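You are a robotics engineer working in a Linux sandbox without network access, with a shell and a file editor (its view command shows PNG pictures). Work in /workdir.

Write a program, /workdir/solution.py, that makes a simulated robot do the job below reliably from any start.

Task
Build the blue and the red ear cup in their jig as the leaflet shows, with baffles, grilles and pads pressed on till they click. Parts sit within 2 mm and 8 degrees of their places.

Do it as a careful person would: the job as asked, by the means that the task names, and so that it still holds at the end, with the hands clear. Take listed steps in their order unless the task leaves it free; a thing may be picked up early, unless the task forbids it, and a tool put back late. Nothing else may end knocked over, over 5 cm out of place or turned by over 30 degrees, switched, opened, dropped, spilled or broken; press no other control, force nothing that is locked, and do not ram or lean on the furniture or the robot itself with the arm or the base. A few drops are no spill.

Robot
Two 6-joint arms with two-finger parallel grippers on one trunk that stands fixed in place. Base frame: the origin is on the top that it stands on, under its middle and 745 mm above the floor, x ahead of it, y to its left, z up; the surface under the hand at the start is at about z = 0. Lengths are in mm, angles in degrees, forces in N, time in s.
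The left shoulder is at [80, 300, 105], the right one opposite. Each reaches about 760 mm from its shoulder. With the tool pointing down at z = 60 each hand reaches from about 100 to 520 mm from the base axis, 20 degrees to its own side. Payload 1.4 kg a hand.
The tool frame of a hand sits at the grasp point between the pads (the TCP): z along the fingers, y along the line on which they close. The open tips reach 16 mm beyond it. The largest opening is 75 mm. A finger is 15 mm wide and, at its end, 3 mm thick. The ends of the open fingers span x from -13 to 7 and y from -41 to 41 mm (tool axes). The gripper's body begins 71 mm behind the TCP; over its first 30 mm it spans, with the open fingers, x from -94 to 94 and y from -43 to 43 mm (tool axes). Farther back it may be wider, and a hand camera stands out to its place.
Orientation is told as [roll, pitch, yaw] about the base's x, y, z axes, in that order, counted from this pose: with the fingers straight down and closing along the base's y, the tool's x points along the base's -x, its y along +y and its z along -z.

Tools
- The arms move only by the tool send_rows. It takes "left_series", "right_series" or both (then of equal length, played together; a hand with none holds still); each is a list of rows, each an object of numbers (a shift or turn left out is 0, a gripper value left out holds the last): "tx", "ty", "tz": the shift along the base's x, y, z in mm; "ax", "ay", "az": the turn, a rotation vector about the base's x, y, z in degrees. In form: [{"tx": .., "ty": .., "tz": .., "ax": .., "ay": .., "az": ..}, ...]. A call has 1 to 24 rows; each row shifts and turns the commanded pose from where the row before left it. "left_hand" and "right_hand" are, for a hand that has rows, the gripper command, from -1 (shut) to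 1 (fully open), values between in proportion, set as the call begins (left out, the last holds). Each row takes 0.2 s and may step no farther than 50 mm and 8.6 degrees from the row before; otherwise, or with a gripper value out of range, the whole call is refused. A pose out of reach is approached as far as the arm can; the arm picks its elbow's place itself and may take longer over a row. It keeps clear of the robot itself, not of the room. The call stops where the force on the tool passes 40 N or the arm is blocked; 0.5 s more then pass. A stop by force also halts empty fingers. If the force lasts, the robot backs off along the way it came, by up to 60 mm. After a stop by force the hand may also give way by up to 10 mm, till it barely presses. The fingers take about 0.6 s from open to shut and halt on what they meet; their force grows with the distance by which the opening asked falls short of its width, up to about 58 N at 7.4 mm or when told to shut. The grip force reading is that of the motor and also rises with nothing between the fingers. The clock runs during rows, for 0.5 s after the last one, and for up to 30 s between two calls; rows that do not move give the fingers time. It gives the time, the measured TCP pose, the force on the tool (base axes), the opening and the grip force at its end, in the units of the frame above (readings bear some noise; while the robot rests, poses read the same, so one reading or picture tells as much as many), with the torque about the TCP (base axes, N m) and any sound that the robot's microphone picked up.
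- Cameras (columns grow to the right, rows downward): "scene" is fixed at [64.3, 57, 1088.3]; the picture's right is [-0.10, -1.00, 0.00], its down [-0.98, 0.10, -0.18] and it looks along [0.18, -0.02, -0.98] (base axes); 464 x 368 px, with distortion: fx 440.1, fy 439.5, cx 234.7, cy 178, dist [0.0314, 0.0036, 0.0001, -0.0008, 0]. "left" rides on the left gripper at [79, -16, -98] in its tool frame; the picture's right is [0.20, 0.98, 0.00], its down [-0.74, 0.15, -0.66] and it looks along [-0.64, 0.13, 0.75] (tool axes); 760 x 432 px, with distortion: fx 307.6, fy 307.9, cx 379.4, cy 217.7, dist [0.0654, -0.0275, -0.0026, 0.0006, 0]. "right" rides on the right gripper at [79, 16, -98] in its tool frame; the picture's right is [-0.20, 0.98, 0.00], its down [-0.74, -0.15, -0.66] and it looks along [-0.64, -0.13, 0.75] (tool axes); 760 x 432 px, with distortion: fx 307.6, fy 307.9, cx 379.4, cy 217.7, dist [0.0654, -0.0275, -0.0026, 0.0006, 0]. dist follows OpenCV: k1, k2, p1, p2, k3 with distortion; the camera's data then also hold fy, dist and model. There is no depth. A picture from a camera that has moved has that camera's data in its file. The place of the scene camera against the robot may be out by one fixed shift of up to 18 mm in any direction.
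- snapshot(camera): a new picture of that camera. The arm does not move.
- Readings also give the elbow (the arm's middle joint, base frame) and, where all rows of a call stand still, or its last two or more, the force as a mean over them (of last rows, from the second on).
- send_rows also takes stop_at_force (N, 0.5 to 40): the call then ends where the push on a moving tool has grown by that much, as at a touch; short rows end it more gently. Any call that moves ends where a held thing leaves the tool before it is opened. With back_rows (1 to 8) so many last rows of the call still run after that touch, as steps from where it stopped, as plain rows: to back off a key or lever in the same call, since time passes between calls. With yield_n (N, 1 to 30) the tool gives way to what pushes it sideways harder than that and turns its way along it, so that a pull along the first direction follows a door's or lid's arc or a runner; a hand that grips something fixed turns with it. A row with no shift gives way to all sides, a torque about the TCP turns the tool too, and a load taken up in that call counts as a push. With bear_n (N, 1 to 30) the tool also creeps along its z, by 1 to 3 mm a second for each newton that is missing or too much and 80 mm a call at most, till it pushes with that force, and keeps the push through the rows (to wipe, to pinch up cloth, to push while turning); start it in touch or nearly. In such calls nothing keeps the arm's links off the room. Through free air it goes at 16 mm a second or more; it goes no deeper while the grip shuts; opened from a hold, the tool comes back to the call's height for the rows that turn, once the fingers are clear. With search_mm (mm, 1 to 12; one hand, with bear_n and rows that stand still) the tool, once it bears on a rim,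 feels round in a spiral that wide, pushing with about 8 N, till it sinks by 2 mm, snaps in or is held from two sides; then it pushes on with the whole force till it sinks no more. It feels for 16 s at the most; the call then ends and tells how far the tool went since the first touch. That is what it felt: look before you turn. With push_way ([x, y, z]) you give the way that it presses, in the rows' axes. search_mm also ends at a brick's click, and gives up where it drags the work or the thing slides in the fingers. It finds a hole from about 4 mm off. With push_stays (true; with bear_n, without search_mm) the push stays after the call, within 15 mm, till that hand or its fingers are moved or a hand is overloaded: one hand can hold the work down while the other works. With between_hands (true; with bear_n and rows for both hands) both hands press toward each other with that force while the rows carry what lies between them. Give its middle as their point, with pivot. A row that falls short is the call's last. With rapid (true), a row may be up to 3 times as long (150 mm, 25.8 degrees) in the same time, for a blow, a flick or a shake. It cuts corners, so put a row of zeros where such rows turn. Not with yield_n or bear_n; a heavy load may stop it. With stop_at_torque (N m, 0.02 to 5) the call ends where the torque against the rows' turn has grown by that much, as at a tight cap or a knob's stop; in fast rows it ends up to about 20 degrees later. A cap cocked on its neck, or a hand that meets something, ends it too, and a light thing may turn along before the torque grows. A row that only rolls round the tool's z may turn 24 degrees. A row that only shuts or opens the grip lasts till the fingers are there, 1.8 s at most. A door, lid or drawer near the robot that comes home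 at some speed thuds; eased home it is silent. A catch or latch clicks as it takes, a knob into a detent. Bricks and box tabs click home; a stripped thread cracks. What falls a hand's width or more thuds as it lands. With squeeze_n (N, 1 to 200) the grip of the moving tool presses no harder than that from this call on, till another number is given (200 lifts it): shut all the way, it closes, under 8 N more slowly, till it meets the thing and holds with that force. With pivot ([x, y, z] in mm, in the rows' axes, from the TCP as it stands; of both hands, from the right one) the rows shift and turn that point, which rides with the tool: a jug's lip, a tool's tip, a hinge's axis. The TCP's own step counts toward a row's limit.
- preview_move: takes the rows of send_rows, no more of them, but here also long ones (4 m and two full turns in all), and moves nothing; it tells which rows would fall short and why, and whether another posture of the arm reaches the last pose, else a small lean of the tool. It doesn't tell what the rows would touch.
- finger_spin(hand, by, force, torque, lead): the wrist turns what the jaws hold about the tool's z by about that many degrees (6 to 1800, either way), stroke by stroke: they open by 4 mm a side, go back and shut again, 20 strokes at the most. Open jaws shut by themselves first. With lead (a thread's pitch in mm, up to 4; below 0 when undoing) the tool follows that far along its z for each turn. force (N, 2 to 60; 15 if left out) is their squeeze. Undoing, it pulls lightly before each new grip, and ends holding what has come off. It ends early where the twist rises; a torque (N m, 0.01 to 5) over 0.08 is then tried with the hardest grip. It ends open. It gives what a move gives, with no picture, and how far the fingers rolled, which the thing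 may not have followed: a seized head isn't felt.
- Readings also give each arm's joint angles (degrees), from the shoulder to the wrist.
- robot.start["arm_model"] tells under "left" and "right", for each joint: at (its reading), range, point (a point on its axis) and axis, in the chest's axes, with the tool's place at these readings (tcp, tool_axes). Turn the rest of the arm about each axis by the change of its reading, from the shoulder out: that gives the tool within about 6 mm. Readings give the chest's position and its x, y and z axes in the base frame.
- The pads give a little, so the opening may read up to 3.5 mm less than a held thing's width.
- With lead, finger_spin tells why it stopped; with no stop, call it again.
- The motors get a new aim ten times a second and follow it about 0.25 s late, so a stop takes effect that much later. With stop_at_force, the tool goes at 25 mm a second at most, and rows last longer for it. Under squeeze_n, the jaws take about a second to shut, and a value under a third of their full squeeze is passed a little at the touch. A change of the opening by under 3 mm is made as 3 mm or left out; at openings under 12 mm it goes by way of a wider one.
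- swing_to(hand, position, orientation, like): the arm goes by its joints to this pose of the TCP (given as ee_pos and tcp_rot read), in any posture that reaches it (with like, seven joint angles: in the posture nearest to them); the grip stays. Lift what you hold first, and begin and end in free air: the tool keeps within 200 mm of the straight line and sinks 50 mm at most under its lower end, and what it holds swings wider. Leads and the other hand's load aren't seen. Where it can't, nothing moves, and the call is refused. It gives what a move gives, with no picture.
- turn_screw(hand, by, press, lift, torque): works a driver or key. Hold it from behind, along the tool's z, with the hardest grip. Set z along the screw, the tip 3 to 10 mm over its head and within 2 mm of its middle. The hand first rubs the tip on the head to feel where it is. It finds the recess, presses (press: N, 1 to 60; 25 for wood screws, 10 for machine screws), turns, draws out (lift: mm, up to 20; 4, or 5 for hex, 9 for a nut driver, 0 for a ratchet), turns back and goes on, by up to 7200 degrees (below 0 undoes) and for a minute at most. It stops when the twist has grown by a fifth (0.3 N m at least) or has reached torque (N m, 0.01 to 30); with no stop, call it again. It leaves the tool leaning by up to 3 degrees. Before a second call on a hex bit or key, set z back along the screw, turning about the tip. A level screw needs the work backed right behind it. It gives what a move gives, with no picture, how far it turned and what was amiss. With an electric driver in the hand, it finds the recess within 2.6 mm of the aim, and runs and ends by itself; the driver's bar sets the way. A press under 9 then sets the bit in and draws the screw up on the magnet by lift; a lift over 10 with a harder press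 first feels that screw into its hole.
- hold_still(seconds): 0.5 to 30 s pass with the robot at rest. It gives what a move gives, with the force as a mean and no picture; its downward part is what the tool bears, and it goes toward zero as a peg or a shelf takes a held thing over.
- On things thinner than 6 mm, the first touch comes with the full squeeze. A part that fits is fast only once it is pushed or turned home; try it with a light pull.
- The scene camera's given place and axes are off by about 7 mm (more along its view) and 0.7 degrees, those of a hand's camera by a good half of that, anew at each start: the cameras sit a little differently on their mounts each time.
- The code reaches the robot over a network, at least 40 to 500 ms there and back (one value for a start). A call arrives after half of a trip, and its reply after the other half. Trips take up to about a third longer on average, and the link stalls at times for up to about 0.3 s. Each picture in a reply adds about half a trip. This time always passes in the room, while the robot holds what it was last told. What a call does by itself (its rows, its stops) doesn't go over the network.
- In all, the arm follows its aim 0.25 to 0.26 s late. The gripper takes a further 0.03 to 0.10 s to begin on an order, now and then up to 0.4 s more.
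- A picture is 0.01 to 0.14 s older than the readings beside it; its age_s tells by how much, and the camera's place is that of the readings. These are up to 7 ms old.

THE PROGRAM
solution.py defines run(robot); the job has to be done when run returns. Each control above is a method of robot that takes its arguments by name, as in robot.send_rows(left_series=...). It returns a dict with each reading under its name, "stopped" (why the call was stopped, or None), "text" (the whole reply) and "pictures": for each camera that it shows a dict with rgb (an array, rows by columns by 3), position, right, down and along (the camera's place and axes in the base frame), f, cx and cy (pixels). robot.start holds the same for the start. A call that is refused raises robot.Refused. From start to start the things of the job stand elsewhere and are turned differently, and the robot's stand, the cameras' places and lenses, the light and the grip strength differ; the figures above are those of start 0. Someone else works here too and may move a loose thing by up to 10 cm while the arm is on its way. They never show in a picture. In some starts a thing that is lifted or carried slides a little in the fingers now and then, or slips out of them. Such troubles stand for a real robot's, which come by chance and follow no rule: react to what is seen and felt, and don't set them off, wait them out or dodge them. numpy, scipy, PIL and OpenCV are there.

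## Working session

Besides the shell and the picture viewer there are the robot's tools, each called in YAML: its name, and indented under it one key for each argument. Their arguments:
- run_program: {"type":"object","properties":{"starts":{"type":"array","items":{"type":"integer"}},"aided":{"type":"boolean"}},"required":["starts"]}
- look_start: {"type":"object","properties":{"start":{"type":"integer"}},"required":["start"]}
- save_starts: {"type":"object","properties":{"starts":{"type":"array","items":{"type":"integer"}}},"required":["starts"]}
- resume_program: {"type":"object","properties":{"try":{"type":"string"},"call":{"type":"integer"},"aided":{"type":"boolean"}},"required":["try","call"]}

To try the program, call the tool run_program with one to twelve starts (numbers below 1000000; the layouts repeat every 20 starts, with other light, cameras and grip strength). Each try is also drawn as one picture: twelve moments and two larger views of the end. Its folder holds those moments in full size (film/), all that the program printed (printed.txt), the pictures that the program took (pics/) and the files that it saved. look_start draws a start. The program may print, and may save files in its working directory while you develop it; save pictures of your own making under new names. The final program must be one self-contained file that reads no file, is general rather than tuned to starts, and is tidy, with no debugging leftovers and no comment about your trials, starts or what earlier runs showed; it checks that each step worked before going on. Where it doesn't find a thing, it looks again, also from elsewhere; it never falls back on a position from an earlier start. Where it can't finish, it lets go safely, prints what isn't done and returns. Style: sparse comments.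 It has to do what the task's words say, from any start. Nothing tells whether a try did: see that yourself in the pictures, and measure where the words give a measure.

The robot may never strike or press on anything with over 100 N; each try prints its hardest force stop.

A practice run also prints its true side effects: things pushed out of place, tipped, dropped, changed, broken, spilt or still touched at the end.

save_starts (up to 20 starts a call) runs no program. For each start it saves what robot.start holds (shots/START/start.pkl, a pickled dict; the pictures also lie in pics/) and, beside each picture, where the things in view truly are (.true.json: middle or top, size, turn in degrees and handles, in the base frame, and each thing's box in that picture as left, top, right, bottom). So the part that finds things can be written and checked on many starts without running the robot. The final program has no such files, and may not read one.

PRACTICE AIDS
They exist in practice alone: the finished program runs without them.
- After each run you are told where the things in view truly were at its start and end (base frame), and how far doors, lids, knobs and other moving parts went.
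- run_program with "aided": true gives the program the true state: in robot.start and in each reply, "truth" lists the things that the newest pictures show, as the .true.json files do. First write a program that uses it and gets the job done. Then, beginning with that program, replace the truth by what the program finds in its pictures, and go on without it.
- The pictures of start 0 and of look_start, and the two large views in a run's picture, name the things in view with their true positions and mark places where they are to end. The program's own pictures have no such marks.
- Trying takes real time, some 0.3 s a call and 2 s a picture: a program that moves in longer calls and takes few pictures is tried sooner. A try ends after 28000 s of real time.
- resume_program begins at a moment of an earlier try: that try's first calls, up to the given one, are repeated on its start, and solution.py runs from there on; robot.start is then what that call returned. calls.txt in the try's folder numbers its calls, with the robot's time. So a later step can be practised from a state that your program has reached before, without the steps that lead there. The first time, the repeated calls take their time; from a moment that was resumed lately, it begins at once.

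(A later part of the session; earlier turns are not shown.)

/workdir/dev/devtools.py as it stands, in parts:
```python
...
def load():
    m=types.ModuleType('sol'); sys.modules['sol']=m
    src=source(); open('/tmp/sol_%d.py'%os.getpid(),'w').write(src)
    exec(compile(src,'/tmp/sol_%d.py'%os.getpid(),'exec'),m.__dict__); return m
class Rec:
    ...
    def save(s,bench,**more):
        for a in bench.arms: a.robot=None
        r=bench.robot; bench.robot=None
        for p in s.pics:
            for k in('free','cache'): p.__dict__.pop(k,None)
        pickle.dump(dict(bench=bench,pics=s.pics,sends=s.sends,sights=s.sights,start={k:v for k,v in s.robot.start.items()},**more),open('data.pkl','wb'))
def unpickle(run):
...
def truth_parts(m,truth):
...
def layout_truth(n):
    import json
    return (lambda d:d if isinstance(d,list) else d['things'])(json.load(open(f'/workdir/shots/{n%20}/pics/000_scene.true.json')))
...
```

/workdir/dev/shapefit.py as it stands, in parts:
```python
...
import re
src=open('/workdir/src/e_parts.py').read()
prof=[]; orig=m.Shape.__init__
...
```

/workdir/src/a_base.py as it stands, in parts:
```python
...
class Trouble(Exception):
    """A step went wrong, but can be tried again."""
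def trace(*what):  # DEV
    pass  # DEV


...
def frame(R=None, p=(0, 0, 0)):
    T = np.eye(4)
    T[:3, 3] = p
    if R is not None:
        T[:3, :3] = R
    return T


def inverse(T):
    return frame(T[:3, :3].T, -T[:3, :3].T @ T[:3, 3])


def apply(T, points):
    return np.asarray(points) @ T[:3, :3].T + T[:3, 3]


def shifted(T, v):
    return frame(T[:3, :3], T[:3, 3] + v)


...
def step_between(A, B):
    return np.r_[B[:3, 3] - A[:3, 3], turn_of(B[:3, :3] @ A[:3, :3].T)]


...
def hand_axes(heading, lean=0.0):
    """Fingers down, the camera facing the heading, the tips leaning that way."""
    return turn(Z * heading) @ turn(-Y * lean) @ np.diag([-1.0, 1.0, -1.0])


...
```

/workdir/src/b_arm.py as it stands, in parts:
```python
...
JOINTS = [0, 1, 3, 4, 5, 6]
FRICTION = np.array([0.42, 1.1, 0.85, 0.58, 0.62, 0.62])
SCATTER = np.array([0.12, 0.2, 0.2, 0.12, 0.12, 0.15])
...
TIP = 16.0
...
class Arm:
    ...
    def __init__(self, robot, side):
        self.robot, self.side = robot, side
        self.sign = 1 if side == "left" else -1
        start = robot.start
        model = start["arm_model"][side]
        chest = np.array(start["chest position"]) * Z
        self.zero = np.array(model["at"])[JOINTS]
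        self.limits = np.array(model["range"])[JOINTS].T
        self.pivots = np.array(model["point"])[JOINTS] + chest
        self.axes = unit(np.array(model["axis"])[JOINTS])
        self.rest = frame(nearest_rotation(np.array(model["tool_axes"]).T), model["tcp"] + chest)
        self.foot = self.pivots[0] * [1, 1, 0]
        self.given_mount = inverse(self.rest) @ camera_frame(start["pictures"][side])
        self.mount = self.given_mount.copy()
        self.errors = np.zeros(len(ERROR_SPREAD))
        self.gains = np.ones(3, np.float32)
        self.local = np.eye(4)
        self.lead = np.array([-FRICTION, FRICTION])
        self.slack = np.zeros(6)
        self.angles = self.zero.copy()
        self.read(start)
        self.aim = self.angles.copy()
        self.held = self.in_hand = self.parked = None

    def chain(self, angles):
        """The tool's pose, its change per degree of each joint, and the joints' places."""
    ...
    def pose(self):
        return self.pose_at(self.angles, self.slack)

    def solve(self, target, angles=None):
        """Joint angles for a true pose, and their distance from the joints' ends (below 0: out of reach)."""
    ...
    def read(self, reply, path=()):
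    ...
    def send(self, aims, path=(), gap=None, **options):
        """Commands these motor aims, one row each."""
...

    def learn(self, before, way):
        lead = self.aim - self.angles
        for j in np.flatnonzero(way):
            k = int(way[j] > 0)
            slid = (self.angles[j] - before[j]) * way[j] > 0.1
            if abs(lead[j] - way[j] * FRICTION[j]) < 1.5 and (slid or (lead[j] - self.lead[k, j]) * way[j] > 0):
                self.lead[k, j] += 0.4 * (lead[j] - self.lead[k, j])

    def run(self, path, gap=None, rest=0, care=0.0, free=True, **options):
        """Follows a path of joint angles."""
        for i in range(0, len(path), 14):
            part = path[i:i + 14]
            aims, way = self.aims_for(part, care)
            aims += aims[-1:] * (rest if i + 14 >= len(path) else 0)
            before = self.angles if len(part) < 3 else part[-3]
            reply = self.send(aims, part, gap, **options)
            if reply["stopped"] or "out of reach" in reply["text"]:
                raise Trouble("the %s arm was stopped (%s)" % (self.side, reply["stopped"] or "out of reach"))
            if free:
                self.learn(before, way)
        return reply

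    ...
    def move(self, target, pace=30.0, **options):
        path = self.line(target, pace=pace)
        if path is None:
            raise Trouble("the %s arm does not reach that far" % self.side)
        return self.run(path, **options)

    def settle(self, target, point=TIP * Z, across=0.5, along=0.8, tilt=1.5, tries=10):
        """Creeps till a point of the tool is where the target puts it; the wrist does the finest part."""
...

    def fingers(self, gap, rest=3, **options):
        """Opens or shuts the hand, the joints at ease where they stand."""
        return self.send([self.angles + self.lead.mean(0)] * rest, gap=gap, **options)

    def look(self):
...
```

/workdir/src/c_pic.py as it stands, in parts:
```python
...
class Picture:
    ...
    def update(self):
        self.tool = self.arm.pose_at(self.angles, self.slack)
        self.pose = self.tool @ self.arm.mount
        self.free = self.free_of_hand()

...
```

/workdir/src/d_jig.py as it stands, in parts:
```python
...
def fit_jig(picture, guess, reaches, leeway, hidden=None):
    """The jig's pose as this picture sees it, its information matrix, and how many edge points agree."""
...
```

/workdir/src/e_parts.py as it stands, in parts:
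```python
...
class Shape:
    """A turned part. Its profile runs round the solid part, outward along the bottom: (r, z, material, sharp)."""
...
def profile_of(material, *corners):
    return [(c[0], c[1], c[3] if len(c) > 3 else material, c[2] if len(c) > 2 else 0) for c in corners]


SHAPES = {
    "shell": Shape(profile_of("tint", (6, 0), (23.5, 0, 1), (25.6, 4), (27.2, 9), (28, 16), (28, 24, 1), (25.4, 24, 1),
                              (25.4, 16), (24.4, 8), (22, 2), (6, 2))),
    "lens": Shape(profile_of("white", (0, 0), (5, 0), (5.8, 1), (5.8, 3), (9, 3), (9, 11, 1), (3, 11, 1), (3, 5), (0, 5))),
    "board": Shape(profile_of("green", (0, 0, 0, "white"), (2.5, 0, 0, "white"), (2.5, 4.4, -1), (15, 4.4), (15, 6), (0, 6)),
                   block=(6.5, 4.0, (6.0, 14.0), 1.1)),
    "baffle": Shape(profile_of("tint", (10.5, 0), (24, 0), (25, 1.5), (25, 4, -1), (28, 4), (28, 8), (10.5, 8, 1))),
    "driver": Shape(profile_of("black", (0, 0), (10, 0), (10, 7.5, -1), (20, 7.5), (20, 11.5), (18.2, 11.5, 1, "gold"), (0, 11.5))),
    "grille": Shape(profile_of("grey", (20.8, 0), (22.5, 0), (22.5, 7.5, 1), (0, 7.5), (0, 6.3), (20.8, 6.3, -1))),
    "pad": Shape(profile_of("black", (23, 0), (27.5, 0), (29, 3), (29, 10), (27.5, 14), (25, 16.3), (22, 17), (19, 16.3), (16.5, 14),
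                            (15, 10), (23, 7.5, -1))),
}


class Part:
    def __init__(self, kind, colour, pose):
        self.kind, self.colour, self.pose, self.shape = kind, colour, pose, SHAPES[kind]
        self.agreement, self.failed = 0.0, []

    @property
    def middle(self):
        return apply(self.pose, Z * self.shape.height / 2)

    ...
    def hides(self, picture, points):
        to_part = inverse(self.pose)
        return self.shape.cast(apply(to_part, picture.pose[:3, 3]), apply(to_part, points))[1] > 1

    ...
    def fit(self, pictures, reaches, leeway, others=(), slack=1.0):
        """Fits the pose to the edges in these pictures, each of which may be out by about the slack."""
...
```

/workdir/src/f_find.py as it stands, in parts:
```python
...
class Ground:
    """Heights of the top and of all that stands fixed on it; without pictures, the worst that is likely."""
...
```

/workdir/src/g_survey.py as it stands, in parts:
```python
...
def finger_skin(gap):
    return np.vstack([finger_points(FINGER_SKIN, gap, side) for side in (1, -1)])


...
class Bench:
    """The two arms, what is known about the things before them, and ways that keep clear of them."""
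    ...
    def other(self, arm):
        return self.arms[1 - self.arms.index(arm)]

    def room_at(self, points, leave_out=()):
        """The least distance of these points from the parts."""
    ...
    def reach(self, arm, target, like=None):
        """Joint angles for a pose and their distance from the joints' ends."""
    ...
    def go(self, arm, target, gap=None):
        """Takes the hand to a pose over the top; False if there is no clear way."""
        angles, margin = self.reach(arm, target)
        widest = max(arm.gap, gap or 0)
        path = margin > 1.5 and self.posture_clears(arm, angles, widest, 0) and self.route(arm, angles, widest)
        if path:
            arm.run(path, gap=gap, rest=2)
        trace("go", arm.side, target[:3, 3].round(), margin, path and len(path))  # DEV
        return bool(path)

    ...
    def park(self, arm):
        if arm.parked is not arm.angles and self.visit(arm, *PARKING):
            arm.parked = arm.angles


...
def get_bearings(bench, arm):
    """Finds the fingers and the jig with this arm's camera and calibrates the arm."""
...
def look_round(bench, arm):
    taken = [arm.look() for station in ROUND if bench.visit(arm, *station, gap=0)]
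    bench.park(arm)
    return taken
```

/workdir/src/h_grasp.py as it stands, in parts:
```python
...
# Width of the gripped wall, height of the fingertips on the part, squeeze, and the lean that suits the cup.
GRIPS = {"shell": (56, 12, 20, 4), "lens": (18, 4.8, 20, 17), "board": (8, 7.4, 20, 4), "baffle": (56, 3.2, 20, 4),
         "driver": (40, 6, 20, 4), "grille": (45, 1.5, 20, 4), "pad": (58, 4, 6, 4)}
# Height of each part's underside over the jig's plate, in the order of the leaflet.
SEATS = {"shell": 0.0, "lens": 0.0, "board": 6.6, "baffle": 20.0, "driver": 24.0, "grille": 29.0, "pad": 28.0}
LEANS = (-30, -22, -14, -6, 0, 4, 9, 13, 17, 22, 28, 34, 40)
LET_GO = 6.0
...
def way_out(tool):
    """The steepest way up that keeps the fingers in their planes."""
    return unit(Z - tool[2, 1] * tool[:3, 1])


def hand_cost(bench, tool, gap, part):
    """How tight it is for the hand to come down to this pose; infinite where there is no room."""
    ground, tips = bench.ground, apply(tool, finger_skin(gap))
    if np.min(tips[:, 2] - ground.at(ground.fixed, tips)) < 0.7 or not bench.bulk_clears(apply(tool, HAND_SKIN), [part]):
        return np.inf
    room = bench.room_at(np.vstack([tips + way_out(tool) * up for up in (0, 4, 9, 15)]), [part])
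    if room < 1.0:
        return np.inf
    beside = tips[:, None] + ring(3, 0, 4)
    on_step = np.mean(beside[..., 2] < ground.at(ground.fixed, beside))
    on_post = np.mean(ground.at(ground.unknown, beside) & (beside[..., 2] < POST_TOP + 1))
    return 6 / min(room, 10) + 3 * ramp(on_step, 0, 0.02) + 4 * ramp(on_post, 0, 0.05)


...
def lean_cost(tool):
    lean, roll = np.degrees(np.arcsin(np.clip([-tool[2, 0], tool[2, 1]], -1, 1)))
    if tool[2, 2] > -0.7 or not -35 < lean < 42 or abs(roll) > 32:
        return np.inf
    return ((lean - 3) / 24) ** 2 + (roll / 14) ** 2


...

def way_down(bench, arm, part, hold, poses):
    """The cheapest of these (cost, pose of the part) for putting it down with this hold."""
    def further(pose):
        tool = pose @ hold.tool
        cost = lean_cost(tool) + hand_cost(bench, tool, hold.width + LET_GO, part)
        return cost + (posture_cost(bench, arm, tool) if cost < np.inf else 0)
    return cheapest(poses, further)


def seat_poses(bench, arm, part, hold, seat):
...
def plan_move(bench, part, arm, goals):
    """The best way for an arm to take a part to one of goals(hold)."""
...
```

```bash
cd /workdir; (for k in driver grille; do timeout 250 python3 dev/shapefit.py $k > /tmp/sf_$k.txt 2>&1; done) & (for k in pad lens board; do timeout 180 python3 dev/shapefit.py $k > /tmp/sf_$k.txt 2>&1; done); wait; for k in driver grille pad lens board; do echo $k; grep -v "^[012] " /tmp/sf_$k.txt; done; python3 -c "
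import cv2,numpy as np
ims=[cv2.imread(f'/tmp/sf_{k}.png')[:,:330*8] for k in 'shell baffle driver grille pad'.split()]
ims=[np.hstack([i[:,:990],i[:,1320:1650],i[:,1980:2310]]) for i in ims]
cv2.imwrite('/tmp/v.png',np.vstack(ims))"
```

```text
driver
shot 69 0.54 [ 2.72 -5.95 -1.59 -0.23 -0.06 -0.1 ]
shot 70 0.61 [-0.94 -4.05 -2.96 -0.74  0.09 -0.23]
shot 71 0.63 [-1.37 -1.59 -0.92 -0.29  0.23  0.05]
shot 72 0.79 [-1.56 -1.73 -0.3  -0.28 -0.06 -0.01]
3 49 0.72
[0. 0.] -> [0. 0.] +- [0.   0.01]
[10.  0.] -> [9.95 0.  ] +- [0.06 0.01]
[10.   7.5] -> [9.95 6.6 ] +- [0.06 0.08]
[20.   7.5] -> [19.98  6.6 ] +- [0.02 0.08]
[20.  11.5] -> [19.99 11.47] +- [0.02 0.03]
[18.2 11.5] -> [18.35 11.51] +- [0.02 0.03]
[ 0.  11.5] -> [ 0.   11.51] +- [0.   0.03]
grille
shot 76 0.74 [ 0.89  6.44  1.92  0.58 -0.33  0.4 ]
shot 77 0.84 [-1.65  3.72 -0.53  0.46  0.09  0.13]
shot 78 0.9 [-2.11  1.55  2.14  0.67  0.73 -0.16]
shot 79 0.73 [-0.08  7.03  2.09  1.2  -0.56  0.13]
3 39 0.784
[20.8  0. ] -> [20.93  0.  ] +- [0.07 0.01]
[22.5  0. ] -> [22.5  0. ] +- [0.02 0.01]
[22.5  7.5] -> [22.47  7.45] +- [0.02 0.03]
[0.  7.5] -> [0.   7.47] +- [0.   0.04]
[0.  6.3] -> [0.  6.3] +- [0.   0.71]
[20.8  6.3] -> [20.93  6.3 ] +- [0.08 0.71]
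pad
shot 83 0.72 [ 4.79 10.84 -1.01  1.07 -0.03  1.49]
shot 84 0.75 [-0.85  3.41 -0.11  0.08 -0.   -0.31]
shot 85 0.81 [0.45 2.25 2.46 0.42 0.07 0.15]
shot 86 0.9 [-0.92  4.46  1.3   0.13  0.17 -0.11]
3 44 0.841
[23.  0.] -> [22.52  0.  ] +- [0.06 0.01]
[27.5  0. ] -> [28.17 -0.  ] +- [0.05 0.01]
[29.  3.] -> [29.    3.82] +- [0.02 0.26]
[29. 10.] -> [29.    9.98] +- [0.02 0.15]
[27.5 14. ] -> [28.1  12.21] +- [0.15 0.26]
[25.  16.3] -> [26.11 14.83] +- [0.19 0.19]
[22. 17.] -> [21.8 17. ] +- [0.41 0.05]
[19.  16.3] -> [18.71 15.72] +- [0.43 0.37]
[16.5 14. ] -> [15.73 12.39] +- [0.09 0.17]
[15. 10.] -> [15.42  8.21] +- [0.03 0.1 ]
[23.   7.5] -> [22.52  7.5 ] +- [0.07 1.  ]
lens
3 42 0.886
[0. 0.] -> [0. 0.] +- [0.   0.01]
[5. 0.] -> [4.58 0.  ] +- [0.36 0.01]
[5.8 1. ] -> [5.46 1.  ] +- [0.41 1.  ]
[5.8 3. ] -> [5.46 3.27] +- [0.41 0.1 ]
[9. 3.] -> [9.02 3.27] +- [0.02 0.09]
[ 9. 11.] -> [ 9.07 11.06] +- [0.02 0.04]
[ 3. 11.] -> [ 2.68 10.94] +- [0.03 0.04]
[3. 5.] -> [2.68 5.  ] +- [0.04 0.71]
[0. 5.] -> [0. 5.] +- [0.   0.71]
board
3 36 0.721
[0. 0.] -> [ 0. -0.] +- [0.   0.01]
[2.5 0. ] -> [ 3.16 -0.  ] +- [0.37 0.01]
[2.5 4.4] -> [3.17 5.63] +- [0.37 0.08]
[15.   4.4] -> [14.98  5.63] +- [0.02 0.08]
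[15.  6.] -> [14.98  6.  ] +- [0.02 0.04]
[0. 6.] -> [0. 6.] +- [0.   0.04]
```

View /tmp/v.png

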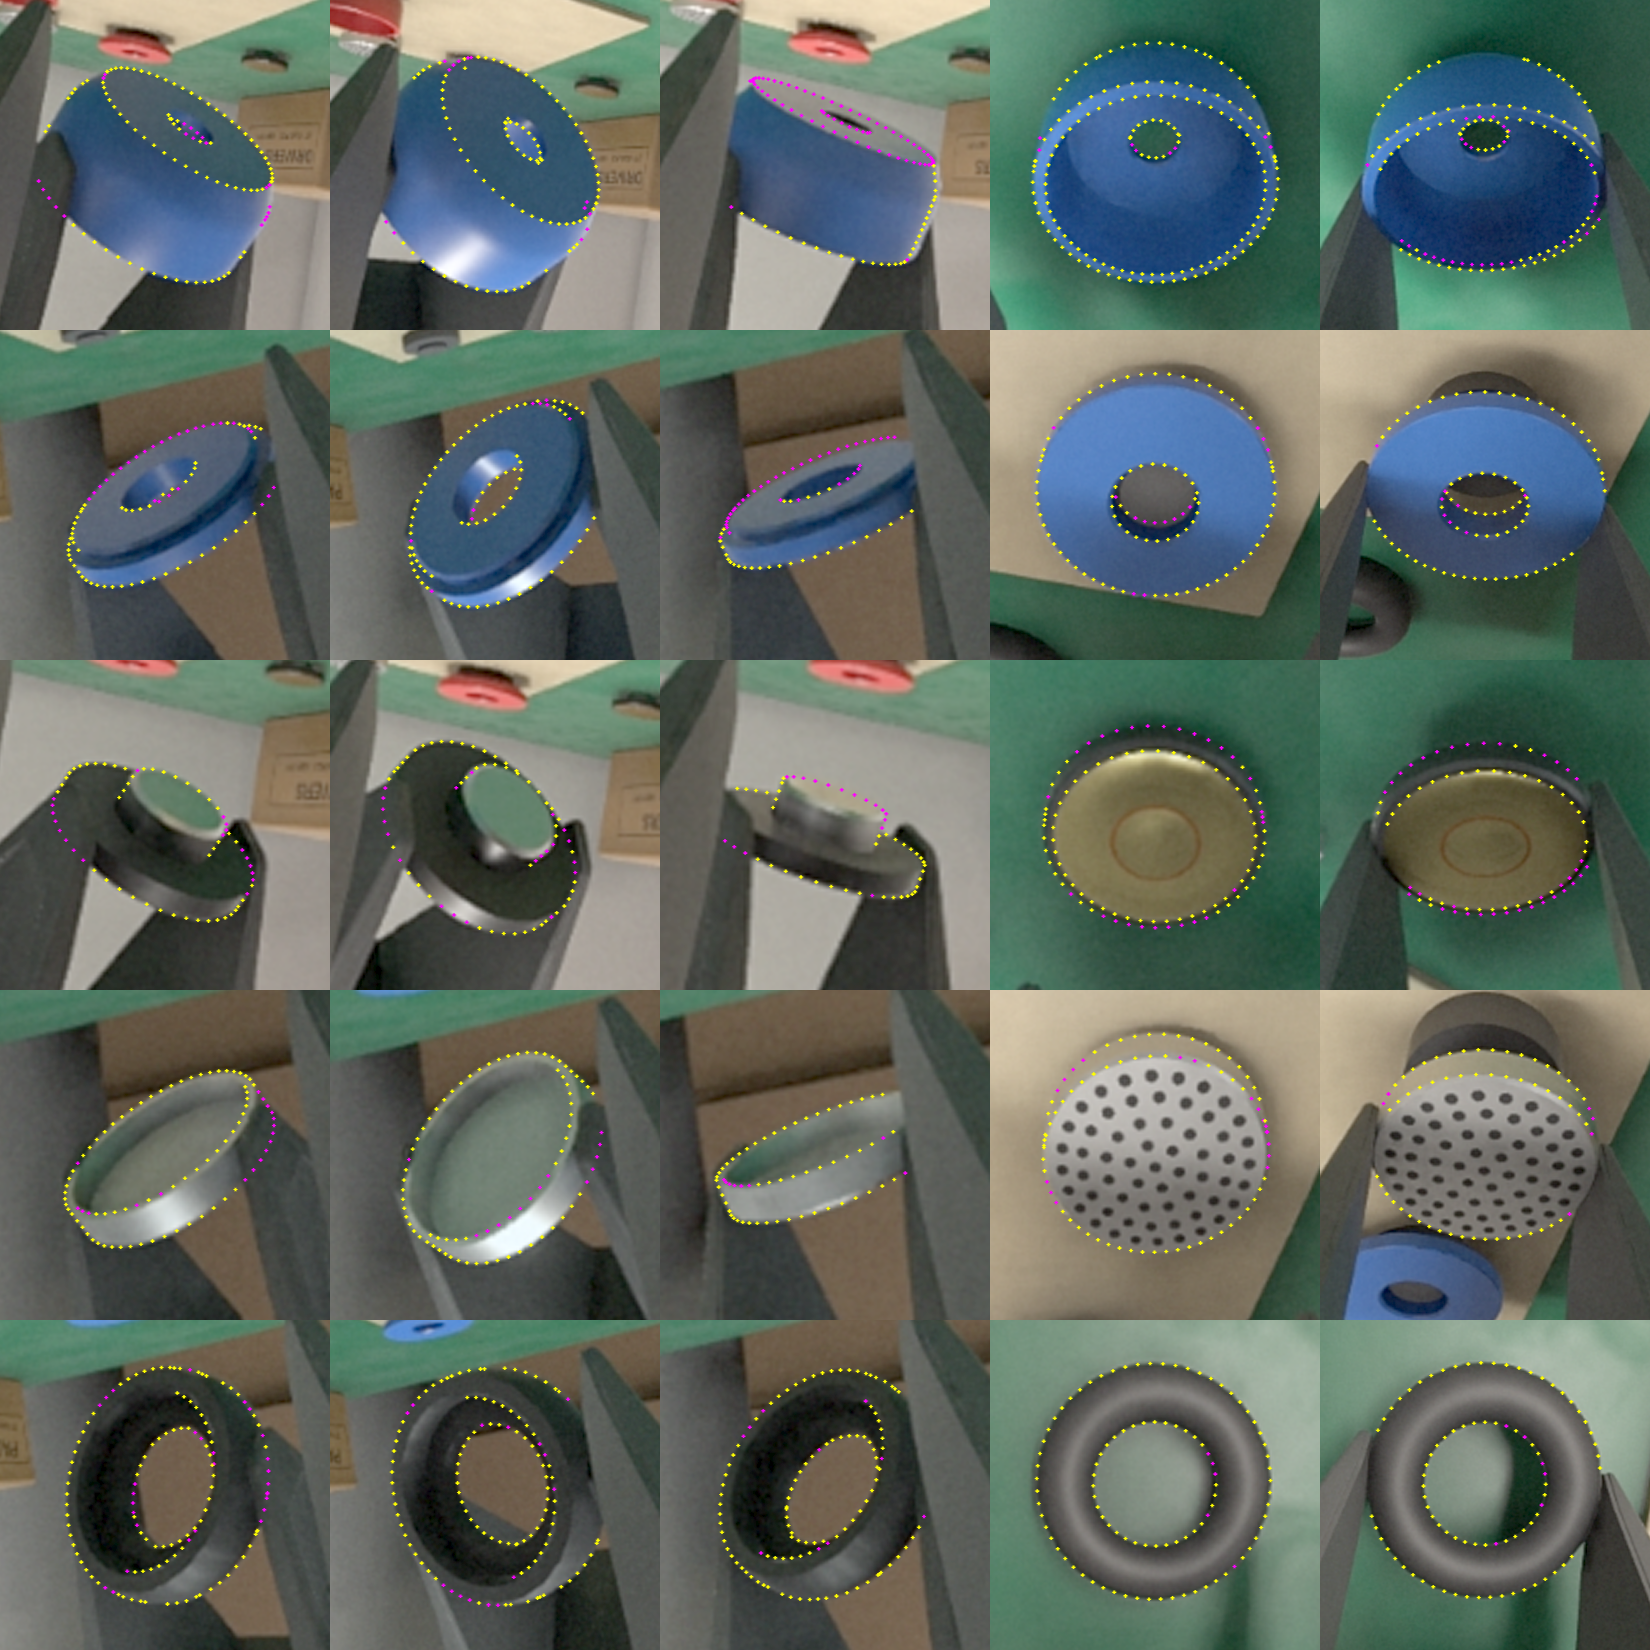

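```bash
cd /workdir; cat > /tmp/j.py <<'E'
import sys; sys.path.insert(0,'/workdir/dev')
import devtools as D, numpy as np
np.set_printoptions(precision=2,suppress=True,linewidth=200,sign=' ',floatmode='fixed')
m=D.load(); d=D.unpickle('014_start21')
for side,aim,before,ang,F,M,t in d['sends']:
    if 211<t<224 or 262<t<274 or 296<t<304 or 353<t<364: print('%.0f'%t,side[0],'move',ang-before,'lead',aim-ang,'F',F.round(1))
E
python3 /tmp/j.py
```

```text
212 r move [ 36.15  31.01 -22.02 -20.37  -0.47  -1.22] lead [ 0.10  0.93 -0.94 -0.62  0.28  0.11] F [-8.10 -3.70 -1.80]
214 r move [-0.73  2.87  3.44 -3.91 -0.61 -0.96] lead [-0.14  0.87  0.78 -0.88 -0.58 -0.57] F [-0.10  0.90  1.90]
214 r move [ 0.00 -0.03 -0.04  0.45  0.02 -0.20] lead [-0.02 -1.23 -0.12  0.85 -0.10 -0.50] F [-0.10  0.40 -2.50]
215 r move [ 0.07 -0.05  0.03  0.24  0.01 -0.03] lead [-0.10 -1.45 -0.19 -0.38 -0.09 -0.48] F [ 1.20  0.90 -2.40]
216 r move [ 0.02 -0.07  0.06 -0.87  0.02  0.03] lead [-0.04 -1.65 -0.22 -0.64 -0.10 -0.64] F [ 4.20  1.90 -2.10]
217 r move [-0.08 -0.41 -0.06  0.56  0.00 -0.08] lead [ 0.06 -1.56 -0.10  0.87 -0.08 -0.71] F [ 3.20  1.90 -2.00]
218 r move [ 0.33  1.60  0.74 -1.41  0.42  0.07] lead [ 0.47  0.83  0.64 -0.88  0.70  0.59] F [ 0.30 -0.80  2.80]
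219 r move [-0.08 -0.05 -0.35  0.54 -0.58  0.02] lead [ 0.13 -0.19 -1.33  0.93 -0.80 -0.06] F [-2.80 -1.60 -3.30]
220 r move [-0.07  0.05 -0.35  0.19  0.01  0.32] lead [ 0.12 -0.29 -1.04 -0.20 -0.07  0.68] F [-3.60 -1.30 -2.10]
222 r move [-0.01 -0.04  0.01 -0.06 -0.00  0.09] lead [ 0.05 -0.20 -0.21  0.04 -0.07 -0.10] F [ 2.40  0.40  0.50]
223 r move [-0.10 -1.21 -3.51  4.90  0.21 -0.20] lead [ 0.12 -1.36 -1.14  0.60  0.60 -0.56] F [-0.90 -0.20 -3.50]
263 l move [ 18.24  22.50  -9.19 -23.82   0.80   7.42] lead [-0.08  0.67 -1.03 -0.28  0.26  0.35] F [-6.30  1.60 -1.50]
265 l move [-0.69  1.20  6.02 -7.45 -1.12 -1.06] lead [-0.50  0.68  0.80 -0.52 -0.54 -0.50] F [ 0.60 -0.60  4.10]
266 l move [ 0.01  0.08 -0.03  0.78  0.33  0.41] lead [-0.27  0.65 -0.17  0.54  0.60  0.68] F [-5.40  1.50 -1.00]
266 l move [ 0.06 -0.04 -0.10 -0.35  0.23  0.33] lead [-0.32  0.01 -0.10 -0.67  0.44  0.55] F [-2.70  0.30 -1.00]
268 l move [ 0.34 -0.05  2.21 -3.33  0.50  0.20] lead [ 0.13 -0.77  1.07 -0.69  0.46  0.54] F [ 3.00 -0.50  2.10]
268 l move [-0.25  0.04  0.16  0.60 -0.10 -0.03] lead [ 0.01  0.86 -0.27  0.70 -0.18  0.63] F [-4.30  1.20 -0.20]
269 l move [ 0.05  0.21  0.00 -0.52 -0.04  0.42] lead [-0.30  0.77 -0.11 -0.47 -0.24  0.55] F [-3.50  0.80  0.20]
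271 l move [ 0.01 -0.12 -0.02 -0.03  0.03  0.00] lead [-0.25  0.12 -0.09  0.12 -0.31 -0.23] F [-0.40  0.20  0.60]
273 l move [-0.05 -0.53 -3.80  5.43  0.03 -0.50] lead [-0.19 -1.55 -0.81  0.40 -0.32 -0.68] F [ 1.60  0.00 -3.90]
296 l move [-40.15  10.54   8.27 -15.00   7.21  30.18] lead [-0.14  0.67  0.43 -0.06  0.23  0.79] F [-2.00  0.00  2.20]
298 l move [ 0.74  1.25  3.34 -3.93 -0.38  0.35] lead [ 0.26  0.78  0.98 -1.25 -0.82  0.53] F [-0.10  1.90  4.40]
298 l move [-0.20 -0.03 -0.01  0.03 -0.08 -0.68] lead [ 0.17  1.04 -0.11 -1.14 -0.17 -0.62] F [-5.20  0.40  1.90]
299 l move [-0.01  0.02  0.03 -0.03  0.04 -0.20] lead [-0.02  1.26 -0.15 -1.34 -0.29 -0.48] F [-7.30  2.40  2.00]
300 l move [-0.02  0.02  0.01 -0.03  0.00 -0.01] lead [-0.01  1.51 -0.13 -1.53 -0.25  0.03] F [-7.30  0.80  3.00]
300 l move [ 0.12  0.14  0.01 -0.04  0.02  0.11] lead [-0.14  1.68 -0.13 -1.73 -0.27  0.68] F [-7.20  1.50  3.40]
301 l move [-0.05  0.09 -0.00  0.00 -0.12 -0.04] lead [ 0.02  1.89 -0.12 -2.00 -0.13  0.07] F [-5.40  0.20  4.90]
302 l move [-0.00  0.20 -0.10 -0.48  0.05  0.08] lead [-0.02  0.13 -0.02 -1.75 -0.30 -0.05] F [-3.40 -0.50  0.60]
303 l move [ 0.03 -0.00  0.05 -0.83 -0.04 -0.08] lead [-0.05  0.33 -0.17  0.45 -0.21  0.11] F [-1.90  0.50 -0.10]
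354 l move [ 19.30   5.71   9.85 -26.39   1.19   8.94] lead [-0.05  0.24  0.80 -0.45  0.43  0.21] F [-0.10  1.90  2.50]
355 l move [-2.22  2.07  5.54 -6.76 -2.95 -2.27] lead [-0.61  0.83  0.47 -0.20 -0.76 -0.72] F [-0.60 -0.80  2.40]
356 l move [ 0.06  0.12 -0.13  0.98  0.43  0.08] lead [-0.29 -1.00 -0.19  0.90  0.60  0.75] F [ 1.50 -0.70 -1.20]
357 l move [ 0.83 -0.32  2.45 -3.72  1.40  1.10] lead [ 0.32 -1.08  0.72 -0.87  0.52  0.61] F [ 6.20  0.50  1.30]
358 l move [-0.04  0.09  0.24 -0.38 -0.52 -0.04] lead [-0.13 -0.16 -0.54  0.44 -0.83 -0.11] F [-1.30  1.20 -1.70]
359 l move [-0.12 -0.14 -0.11  0.44 -0.03 -0.01] lead [-0.05 -1.08 -0.19  0.85 -0.14 -0.13] F [ 4.00 -1.50 -1.90]
360 l move [-0.08 -0.02  0.04 -0.02  0.01  0.02] lead [-0.09 -1.05 -0.34  0.06 -0.17 -0.16] F [ 1.40  0.00 -1.80]
362 l move [-0.07  0.02  0.05 -0.06 -0.00  0.03] lead [-0.10 -0.14 -0.35  0.11 -0.17 -0.17] F [ 0.20 -0.80  0.50]
363 l move [ 0.26 -1.64 -3.94  5.69  0.29 -0.41] lead [ 0.15 -1.05 -1.12  0.69  0.43 -0.62] F [ 0.50  1.50 -4.20]
```

```bash
cd /workdir; cat > /tmp/k.py <<'E'
import sys; sys.path.insert(0,'/workdir/dev')
import devtools as D, numpy as np
np.set_printoptions(precision=3,suppress=True,linewidth=200)
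m=D.load()
d=D.unpickle('014_start21'); b=d['bench']; arms={a.side:a for a in b.arms}
S=[s for s in d['sends'] if np.abs(s[3]-s[2]).max()<1.5]; print(len(S))
for name in ('full','pos','damp'):
  for lam in ([0] if name!='damp' else [.01,.03,.1]):
    A=[];B=[];AM=[];BM=[]
    for side,aim,before,ang,F,M,t in S:
        J=arms[side].chain(ang)[1].copy(); J[:3]=np.degrees(J[:3])/1000
        G=np.linalg.inv(J.T) if name=='full' else np.vstack([np.linalg.pinv(J[:3].T),np.zeros((3,6))]) if name=='pos' else np.linalg.solve(J@J.T+lam**2*np.eye(6),J)
        X=G*(aim-ang); A.append(X[:3]); B.append(F); AM.append(X[3:]); BM.append(M)
    A=np.vstack(A);B=np.concatenate(B);AM=np.vstack(AM);BM=np.concatenate(BM)
    k=np.linalg.lstsq(A,B,rcond=None)[0]; print(name,lam,k,'res',(A@k-B).std(),B.std(),'M res',(AM@k-BM).std(),BM.std())
T=[];L=[]
for side,aim,before,ang,F,M,t in S:
    J=arms[side].chain(ang)[1].copy(); J[:3]=np.degrees(J[:3])/1000
    T.append(J.T@np.r_[F,M]); L.append(aim-ang)
T=np.array(T);L=np.c_[L,np.ones(len(L))]; K=np.linalg.lstsq(L,T,rcond=None)[0]; print(K.T,(L@K-T).std(0))
E
python3 /tmp/k.py
```

```text
65
full 0 [-0.504 -0.863 -0.632 -0.263 -0.068 -0.105] res 1.2810898002107816 2.6842543288174365 M res 0.5476735344217417 0.051512814131280636
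pos 0 [-0.504 -0.736 -3.663 -0.476  0.041 -1.051] res 1.4849903937264413 2.6842543288174365 M res 0.051512814131280636 0.051512814131280636
damp 0.01 [-0.505 -0.866 -0.638 -0.265 -0.068 -0.106] res 1.2801822271391907 2.6842543288174365 M res 0.5471309976422962 0.051512814131280636
damp 0.03 [-0.512 -0.889 -0.685 -0.275 -0.07  -0.108] res 1.273638462613333 2.6842543288174365 M res 0.5427124075878804 0.051512814131280636
damp 0.1 [-0.588 -1.103 -1.219 -0.362 -0.091 -0.128] res 1.2470382638036401 2.6842543288174365 M res 0.49041124547497866 0.051512814131280636
[[-0.472 -0.07  -0.038 -0.063 -0.113  0.004 -0.033]
 [-0.48  -0.248 -1.541  0.092 -0.059  0.098 -0.339]
 [-0.666  0.578 -2.166  0.012 -0.066  0.291 -0.268]
 [-0.258  0.685 -1.228 -0.106  0.004  0.196 -0.108]
 [ 0.228  0.032 -0.025  0.025 -0.039  0.025  0.005]
 [-0.048 -0.017  0.012 -0.012 -0.012 -0.095 -0.019]] [0.223 0.344 0.659 0.42  0.087 0.053]
```

```bash
cd /workdir; python3 - <<'E'
s=open('src/e_parts.py').read()
a=s.index('SHAPES = {'); b=s.index('class Part:')
s=s[:a]+'''SHAPES = {
    "shell": Shape(profile_of("tint", (6.25, 0), (23.3, 0, 1), (26.3, 4.9), (27.4, 7.6), (28, 17), (28, 24, 1), (25.2, 24, 1),
                              (25.2, 16), (24.4, 8), (22.1, 2.5), (6.25, 2.5))),
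    "lens": Shape(profile_of("white", (0, 0), (4.8, 0), (5.8, 1), (5.8, 3.2), (9, 3.2), (9, 11, 1), (2.7, 11, 1), (2.7, 5), (0, 5))),
    "board": Shape(profile_of("green", (0, 0, 0, "white"), (1.5, 0, 0, "white"), (2.5, 1.2, 0, "white"), (2.5, 4.9, -1), (15, 4.9),
                              (15, 6), (0, 6)), block=(6.5, 4.0, (6.0, 14.0), 1.1)),
    "baffle": Shape(profile_of("tint", (10.4, 0), (23.8, 0), (25, 1), (25, 3.9, -1), (28, 3.9), (28, 8), (10.4, 8, 1))),
    "driver": Shape(profile_of("black", (0, 0), (10, 0), (10, 7, -1), (20, 7), (20, 11.3), (18.35, 11.5, 1, "gold"), (0, 11.5))),
    "grille": Shape(profile_of("grey", (20.9, 0), (22.5, 0), (22.5, 7.5, 1), (0, 7.5), (0, 6.3), (20.9, 6.3, -1))),
    "pad": Shape(profile_of("black", (22.5, 0), (28.2, 0), (29, 3.8), (29, 10), (28.1, 12.2), (26.1, 14.8), (21.8, 17), (18.7, 15.7),
                            (15.7, 12.4), (15.4, 8.2), (22.5, 7.5, -1))),
}


'''+s[b:]
open('src/e_parts.py','w').write(s)

s=open('src/b_arm.py').read()
s=s.replace("self.lead = np.array([-FRICTION, FRICTION])","self.lead = FRICTION.copy()")
s=s.replace("FRICTION = np.array([0.42, 1.1, 0.85, 0.58, 0.62, 0.62])","# Degrees by which a motor's aim has to lead its joint, for either way.\nFRICTION = np.array([[-0.42, -1.25, -0.95, -0.6, -0.62, -0.6], [0.38, 0.8, 0.8, 0.65, 0.58, 0.6]])")
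a=s.index('    def learn('); b=s.index('    def run(')
s=s[:a]+'''    def learn(self, before, way):
        lead = self.aim - self.angles
        for j in np.flatnonzero(way):
            k = int(way[j] > 0)
            if (self.angles[j] - before[j]) * way[j] > 0.15 or (lead[j] - self.lead[k, j]) * way[j] > 0:
                self.lead[k, j] += 0.5 * (np.clip(lead[j], FRICTION[k, j] - 0.55, FRICTION[k, j] + 0.55) - self.lead[k, j])

'''+s[b:]
s=s.replace('''    def fingers(self''','''    def dip(self, depth, **options):
        """Lowers the hand by the shoulder alone; the other joints stay put in their friction."""
        aim = self.aim.copy()
        aim[1] = self.angles[1] + self.lead[1, 1] - depth / self.chain(self.angles)[1][2, 1]
        count = int(depth / 2.5) + 1
        first = self.aim[1] if depth < 0 else max(self.aim[1], self.angles[1] + self.lead[1, 1] - 0.2)
        aims = np.tile(aim, (count + 1, 1))
        aims[:count, 1] = np.linspace(first, aim[1], count + 1)[1:]
        return self.send(list(aims), **options)

    def drift(self, point):
        """How a point moves for each millimetre of a dip."""
        T, J, _ = self.chain(self.angles)
        way = J[:3, 1] + np.radians(np.cross(J[3:, 1], point - self.pose[:3, 3]))
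        return way / -way[2]

    def fingers(self''')
open('src/b_arm.py','w').write(s)

s=open('src/h_grasp.py').read()
s=s.replace('''"board": 6.6, "baffle": 20.0, "driver": 24.0, "grille": 29.0, "pad": 28.0}''','''"board": 6.4, "baffle": 20.0, "driver": 21.0, "grille": 28.0, "pad": 28.0}''')
s=s.replace('''"board": (8, 7.4, 20, 4), "baffle": (56, 3.2, 20, 4),
         "driver": (40, 6, 20, 4)''','''"board": (8, 8.0, 20, 4), "baffle": (56, 3.2, 20, 4),
         "driver": (40, 7.0, 20, 4)''')
s=s.replace('''    ground, tips = bench.ground, apply(tool, finger_skin(gap))
''','''    ground, tips = bench.ground, apply(tool, finger_skin(gap))
''')
s=s.replace('''    room = bench.room_at(np.vstack([tips + way_out(tool) * up for up in (0, 4, 9, 15)]), [part])''','''    room = bench.room_at(np.vstack([tips + way_out(tool) * up for up in (0, 4, 9, 15)]), [part, *under])''')
s=s.replace("def hand_cost(bench, tool, gap, part):","def hand_cost(bench, tool, gap, part, under=()):")
s=s.replace('''def way_down(bench, arm, part, hold, poses):
    """The cheapest of these (cost, pose of the part) for putting it down with this hold."""
    def further(pose):
        tool = pose @ hold.tool
        cost = lean_cost(tool) + hand_cost(bench, tool, hold.width + LET_GO, part)''','''def way_down(bench, arm, part, hold, poses):
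    """The cheapest of these (cost, pose of the part) for putting it down with this hold."""
    def further(pose):
        tool = pose @ hold.tool
        under = [p for p in bench.parts if p.cup and part.kind != "lens" and np.linalg.norm((p.pose - pose)[:2, 3]) < 10]
        cost = lean_cost(tool) + hand_cost(bench, tool, hold.width + LET_GO, part, under)''')
open('src/h_grasp.py','w').write(s)
s=open('src/e_parts.py').read()
s=s.replace("self.agreement, self.failed = 0.0, []","self.agreement, self.failed, self.cup = 0.0, [], None")
open('src/e_parts.py','w').write(s)
s=open('src/g_survey.py').read()
s=s.replace('''        angles, margin = self.reach(arm, target)
        widest''','''        arm.local = np.eye(4)
        angles, margin = self.reach(arm, target)
        widest''')
open('src/g_survey.py','w').write(s)
E
cat > src/i_handle.py <<'E'
# ---------------------------------------------------------------- taking and putting

# The part that centres each kind, and the height over its seat at which it is first guided.
GUIDES = {"shell": (None, 4.0), "lens": ("shell", 2.6), "board": ("lens", 4.5), "baffle": ("shell", 4.0),
          "driver": ("baffle", 7.0), "grille": ("driver", 4.5), "pad": ("grille", 7.5)}
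# The opening with which the parts that click are pressed on.
PRESS_GAPS = {"baffle": 36, "grille": 26, "pad": 41}


class Lost(Trouble):
    """A part is not where it was believed to be."""


def beside(bench, part):
    return [p for p in bench.parts if p is not part and np.linalg.norm((p.middle - part.middle)[:2]) < 85]


def sight(bench, picture, part, reaches, leeway, least=0.35):
    """Fits a part afresh to one picture."""
    before = part.pose
    part.fit([picture], reaches, leeway, beside(bench, part), slack=0.01)
    trace("sight", part, picture, step_between(before, part.pose))  # DEV
    if part.agreement < least:
        part.pose = before
        raise Lost("a %s is not where it was" % part.kind)


def sight_held(bench, arm, picture):
    """Measures how the part sits in the fingers."""
    part = arm.held
    part.pose = picture.tool @ arm.in_hand
    sight(bench, picture, part, (3, 2, 1, 0.7), [1.5, 1.5, 1, 2, 2, 3])
    arm.in_hand = inverse(picture.tool) @ part.pose


def look_at_jig(bench, arm):
    """A picture, with the arm's pose made to agree with the jig in it."""
    picture = arm.look()
    if arm.held:
        arm.held.pose = picture.tool @ arm.in_hand
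    near = [p for p in bench.parts if np.linalg.norm(p.middle - bench.jig[:3, 3]) < 150]
    seen, _, count, share = fit_jig(picture, bench.jig, (7, 4, 2, 2), [3, 3, 2, 0.7, 0.7, 0.7],
                                    lambda points: np.any([p.hides(picture, points) for p in near], 0))
    trace("anchor", count, round(share, 2), step_between(bench.jig, seen).round(2))  # DEV
    if count >= 40 and share > 0.4:
        arm.local = bench.jig @ inverse(seen) @ arm.local
        picture.update()
    return picture


def in_cup(bench, colour, kind):
    return next((p for p in bench.parts if p.cup == colour and p.kind == kind), None)


def seat_of(bench, colour, kind):
    seat = bench.jig @ frame(p=(0, NEST_Y[colour], SEATS[kind]))
    guide = in_cup(bench, colour, GUIDES[kind][0])
    if guide:
        seat[:2, 3] = guide.pose[:2, 3]
    return seat


def come_down(arm, target, across=0.8, along=0.6):
    """Lowers the hand to a pose without going beyond it."""
    arm.move(shifted(target, 2.5 * Z), pace=8, rest=1, care=1)
    arm.settle(shifted(target, 1.5 * Z), across=across, along=1.3)
    for _ in range(4):
        above = (arm.pose - target)[2] @ [0, 0, TIP, 1]
        if above > along:
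            arm.dip(0.8 * above)


def take(bench, part, move):
    arm, hold = move.arm, move.hold
    bench.park(bench.other(arm))
    tool = part.pose @ hold.tool
    if not any(bench.go(arm, shifted(tool, way_out(tool) * up), move.opening) for up in (42, 32, 22)):
        raise Trouble("there is no clear way to a " + part.kind)
    sight(bench, arm.look(), part, (4, 3, 2, 1), [5, 5, 1.5, 3, 3, 8])
    tool = part.pose @ hold.tool
    arm.move(shifted(tool, way_out(tool) * (part.shape.height - GRIPS[part.kind][1] + 6)), pace=10, rest=1, care=1)
    sight(bench, arm.look(), part, (2, 1, 0.7), [2, 2, 1, 2, 2, 3])
    come_down(arm, part.pose @ hold.tool)
    arm.in_hand = inverse(arm.pose) @ part.pose
    trace("miss", step_between(part.pose @ hold.tool @ frame(p=TIP * Z), arm.pose @ frame(p=TIP * Z)).round(1))  # DEV
    arm.in_hand[1, 3] -= apply(arm.in_hand, Z * GRIPS[part.kind][1])[1]
    arm.fingers(0, squeeze_n=GRIPS[part.kind][2], rest=7)
    trace("gripped", part.kind, hold.width, arm.gap)  # DEV
    arm.held = part
    arm.move(shifted(arm.pose, 22 * Z), pace=8, rest=2)
    sight_held(bench, arm, arm.look())


def let_go(arm, gap, up=24):
    part = arm.held
    part.pose = arm.pose @ arm.in_hand
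    arm.fingers(gap, rest=3)
    arm.held = None
    arm.move(shifted(arm.pose, up * Z), pace=6, rest=1)


def put_in(bench, move, colour):
    arm, part = move.arm, move.arm.held
    guide, mouth = in_cup(bench, colour, GUIDES[part.kind][0]), GUIDES[part.kind][1]

    def goal(up):
        return frame(move.goal[:3, :3], seat_of(bench, colour, part.kind)[:3, 3] + up * Z)

    def height():
        return (arm.pose @ arm.in_hand - goal(0))[2, 3]

    clear = max(mouth, SHAPES["shell"].height - SEATS[part.kind] if guide else 0)
    if not any(bench.go(arm, goal(clear + up) @ inverse(arm.in_hand)) for up in (22, 14)):
        raise Trouble("there is no clear way to the %s cup" % colour)
    picture = look_at_jig(bench, arm)
    sight_held(bench, arm, picture)
    if guide:
        sight(bench, picture, guide, (1.5, 1, 0.7), [0.7, 0.7, 0.1, 0.2, 0.2, 1], 0)
    hover = mouth + 2.5
    arm.move(goal(hover + 1) @ inverse(arm.in_hand), pace=6, rest=1, care=1)
    for _ in range(5):
        sight_held(bench, arm, look_at_jig(bench, arm))
        way = arm.drift(goal(mouth)[:3, 3])
        miss = part.pose[:3, 3] + way * (height() - mouth + 1) - goal(mouth - 1)[:3, 3]
        trace("aim", miss.round(2), round(height(), 2), round(part.tilt, 1))  # DEV
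        if np.linalg.norm(miss) < 0.4 and part.tilt < 2 and height() < hover + 2:
            break
        arm.settle(shifted(goal(mouth - 1), -way * (hover - mouth + 1)) @ inverse(arm.in_hand), arm.in_hand[:3, 3], 0.25, 0.9, 1.2)
    for _ in range(3):
        before = height()
        arm.dip(before + 1.5)
        trace("dipped", (arm.pose @ arm.in_hand - goal(0))[:3, 3].round(2))  # DEV
        if height() < 0.5 or before - height() < 0.4:
            break
    sight_held(bench, arm, look_at_jig(bench, arm))
    trace("seated", (part.pose - goal(0))[:3, 3].round(2), round(part.tilt, 1))  # DEV
    let_go(arm, move.hold.width + LET_GO, clear + 16)
    part.cup = colour
    sight(bench, look_at_jig(bench, arm), part, (2, 1, 0.7), [1, 1, 2, 3, 3, 3], 0)
    trace("left", (part.pose - goal(0))[:3, 3].round(2), round(part.tilt, 1))  # DEV


def press(bench, arm, part):
    seat = seat_of(bench, part.cup, part.kind)
    heading = np.degrees(np.arctan2(-arm.pose[0, 1], arm.pose[1, 1]))
    R = hand_axes(heading, 0)
    top = part.pose[2, 3] + part.shape.height
    tool = frame(R, np.r_[seat[:2, 3], top] - TIP * R[:, 2])
    arm.move(shifted(tool, 8 * Z), pace=8, gap=PRESS_GAPS[part.kind], rest=2)
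    come_down(arm, shifted(tool, 1 * Z))
    for force in (6, 10, 15, 20, 25, 30):
        reply = arm.send([arm.aim] * 10, bear_n=force, push_way=[0, 0, -1])
        trace("press", force, step_between(tool @ frame(p=TIP * Z), arm.pose @ frame(p=TIP * Z)).round(1))  # DEV
        if "click" in reply["text"]:
            break
    arm.move(shifted(tool, 25 * Z), pace=8, rest=1)
    sight(bench, look_at_jig(bench, arm), part, (2, 1, 0.7), [1, 1, 2, 3, 3, 3], 0)
    trace("pressed", (part.pose - seat)[:3, 3].round(2), round(part.tilt, 1))  # DEV


E
cat > solution.py <<'E'
import sys; sys.path.insert(0,'/workdir/dev')
import devtools, traceback, numpy as np
def run(robot):
    m=devtools.load(); rec=devtools.Rec(m,robot)
    b=m.Bench(robot)
    try:
        for a in b.arms: a.move(m.shifted(a.pose,[-130,0,35]))
        b.park(b.arms[1])
        for arm in b.arms:
            m.get_bearings(b,arm)
            b.pictures+=m.look_round(b,arm)
        b.ground=m.Ground(b.jig,b.pictures)
        b.parts=devtools.truth_parts(m,devtools.layout_truth(1))
        for p in b.parts:
            b.ground.unknown&=np.linalg.norm((b.ground.cells-p.middle)[...,:2],axis=-1)>p.shape.radius+6
        for kind in m.SEATS:
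          for colour in ('blue','red'):
            for part in [p for p in b.parts if p.kind==kind and p.t['tilt']==0 and p.colour in(None,colour) and not p.cup]:
                seat=m.seat_of(b,colour,kind)
                mv=min([m.plan_move(b,part,arm,lambda h:m.seat_poses(b,arm,part,h,seat)) for arm in b.arms],key=lambda v:v.cost)
                rec('plan',kind,colour,mv.cost,mv.hold and (mv.hold.azimuth,mv.hold.lean))
                if mv.cost>9: continue
                try: m.take(b,part,mv)
                except m.Lost:
                    rec('LOST'); assert mv.arm.held is None; b.parts.remove(part); continue
                m.put_in(b,mv,colour)
                if kind in m.PRESS_GAPS: m.press(b,mv.arm,part)
                break
    except Exception: rec('EXC',traceback.format_exc()); print('EXC')
    rec.save(b)
E
cat > dev/lg.sh <<'E'
#!/bin/bash
# lg.sh RUN [pattern]: the log after the survey, without the single moves
r=$(ls -d /workdir/runs/*$1* | tail -1); n=$(grep -n "\] plan" $r/log.txt | head -1 | cut -d: -f1)
tail -n +${n:-1} $r/log.txt | grep -v "^  pic" | grep -E "${2:-^\[|sight|\['|^[A-Za-z ]}" | grep -vE "${3:-XXXX}" | sed 's/np.int64//g; s/np.float64//g; s/  */ /g; s/\(\.[0-9][0-9]\)[0-9]*/\1/g' | cut -c1-${W:-170}
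E
chmod +x dev/lg.sh
```

```text
(no output)
```

run_program:
  starts: [21]

```text
start 21: the program ran to its end; ended at 270 s after 260 calls; force stops 0; side effects: ec lens blue is still touched; picture: runs/015_start21/film.png
truly, at the start (base frame, mm): cup shell middle [114.0, 128.0, 12.0], turned -61.0 degrees; lamp lens middle [507.0, 291.0, 5.0], turned -159.0 degrees; round lamp board middle [325.0, 165.0, 13.0], turned -112.0 degrees; speaker driver middle [201.0, 23.0, 6.0], turned 61.0 degrees; cup shell middle [286.0, -313.0, 18.0], turned 144.0 degrees; lamp lens middle [390.0, 46.0, 5.0], turned -127.0 degrees; round lamp board middle [395.0, -130.0, 7.0], turned -64.0 degrees; speaker driver middle [500.0, -406.0, 6.0], turned 22.0 degrees; baffle ring middle [399.0, 260.0, 18.0], turned -90.0 degrees; speaker grille middle [317.0, 265.0, 16.0], turned -90.0 degrees; ear pad middle [496.0, 220.0, 8.0], turned 117.0 degrees; baffle ring middle [399.0, -430.0, 18.0], turned -90.0 degrees; speaker grille middle [317.0, -435.0, 16.0], turned -90.0 degrees; ear pad middle [266.0, -219.0, 12.0], turned -58.0 degrees; leaflet middle [600.0, -89.0, 133.0], turned -93.0 degrees; small pad carton middle [657.0, 395.0, 50.0], turned -92.0 degrees
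truly, at the end (base frame, mm): cup shell middle [298.0, -34.0, 20.0], turned -41.0 degrees; lamp lens middle [301.0, -36.0, 20.0], turned 148.0 degrees; round lamp board middle [325.0, 165.0, 13.0], turned -112.0 degrees; speaker driver middle [201.0, 23.0, 6.0], turned 61.0 degrees; cup shell middle [297.0, -137.0, 20.0], turned -176.0 degrees; lamp lens middle [390.0, 46.0, 5.0], turned -127.0 degrees; round lamp board middle [395.0, -130.0, 7.0], turned -64.0 degrees; speaker driver middle [500.0, -406.0, 6.0], turned 22.0 degrees; baffle ring middle [399.0, 260.0, 18.0], turned -90.0 degrees; speaker grille middle [317.0, 265.0, 16.0], turned -90.0 degrees; ear pad middle [496.0, 220.0, 8.0], turned 117.0 degrees; baffle ring middle [399.0, -430.0, 18.0], turned -90.0 degrees; speaker grille middle [317.0, -435.0, 16.0], turned -90.0 degrees; ear pad middle [266.0, -219.0, 12.0], turned -58.0 degrees; leaflet middle [600.0, -89.0, 133.0], turned -93.0 degrees
EXC
```

```bash
cd /workdir; dev/lg.sh start21 "" "^    [0-9]+s .*[0-9} ] $|\] go |settle" | head -150
```

```text
dev/lg.sh: line 4: unexpected EOF while looking for matching `''
```

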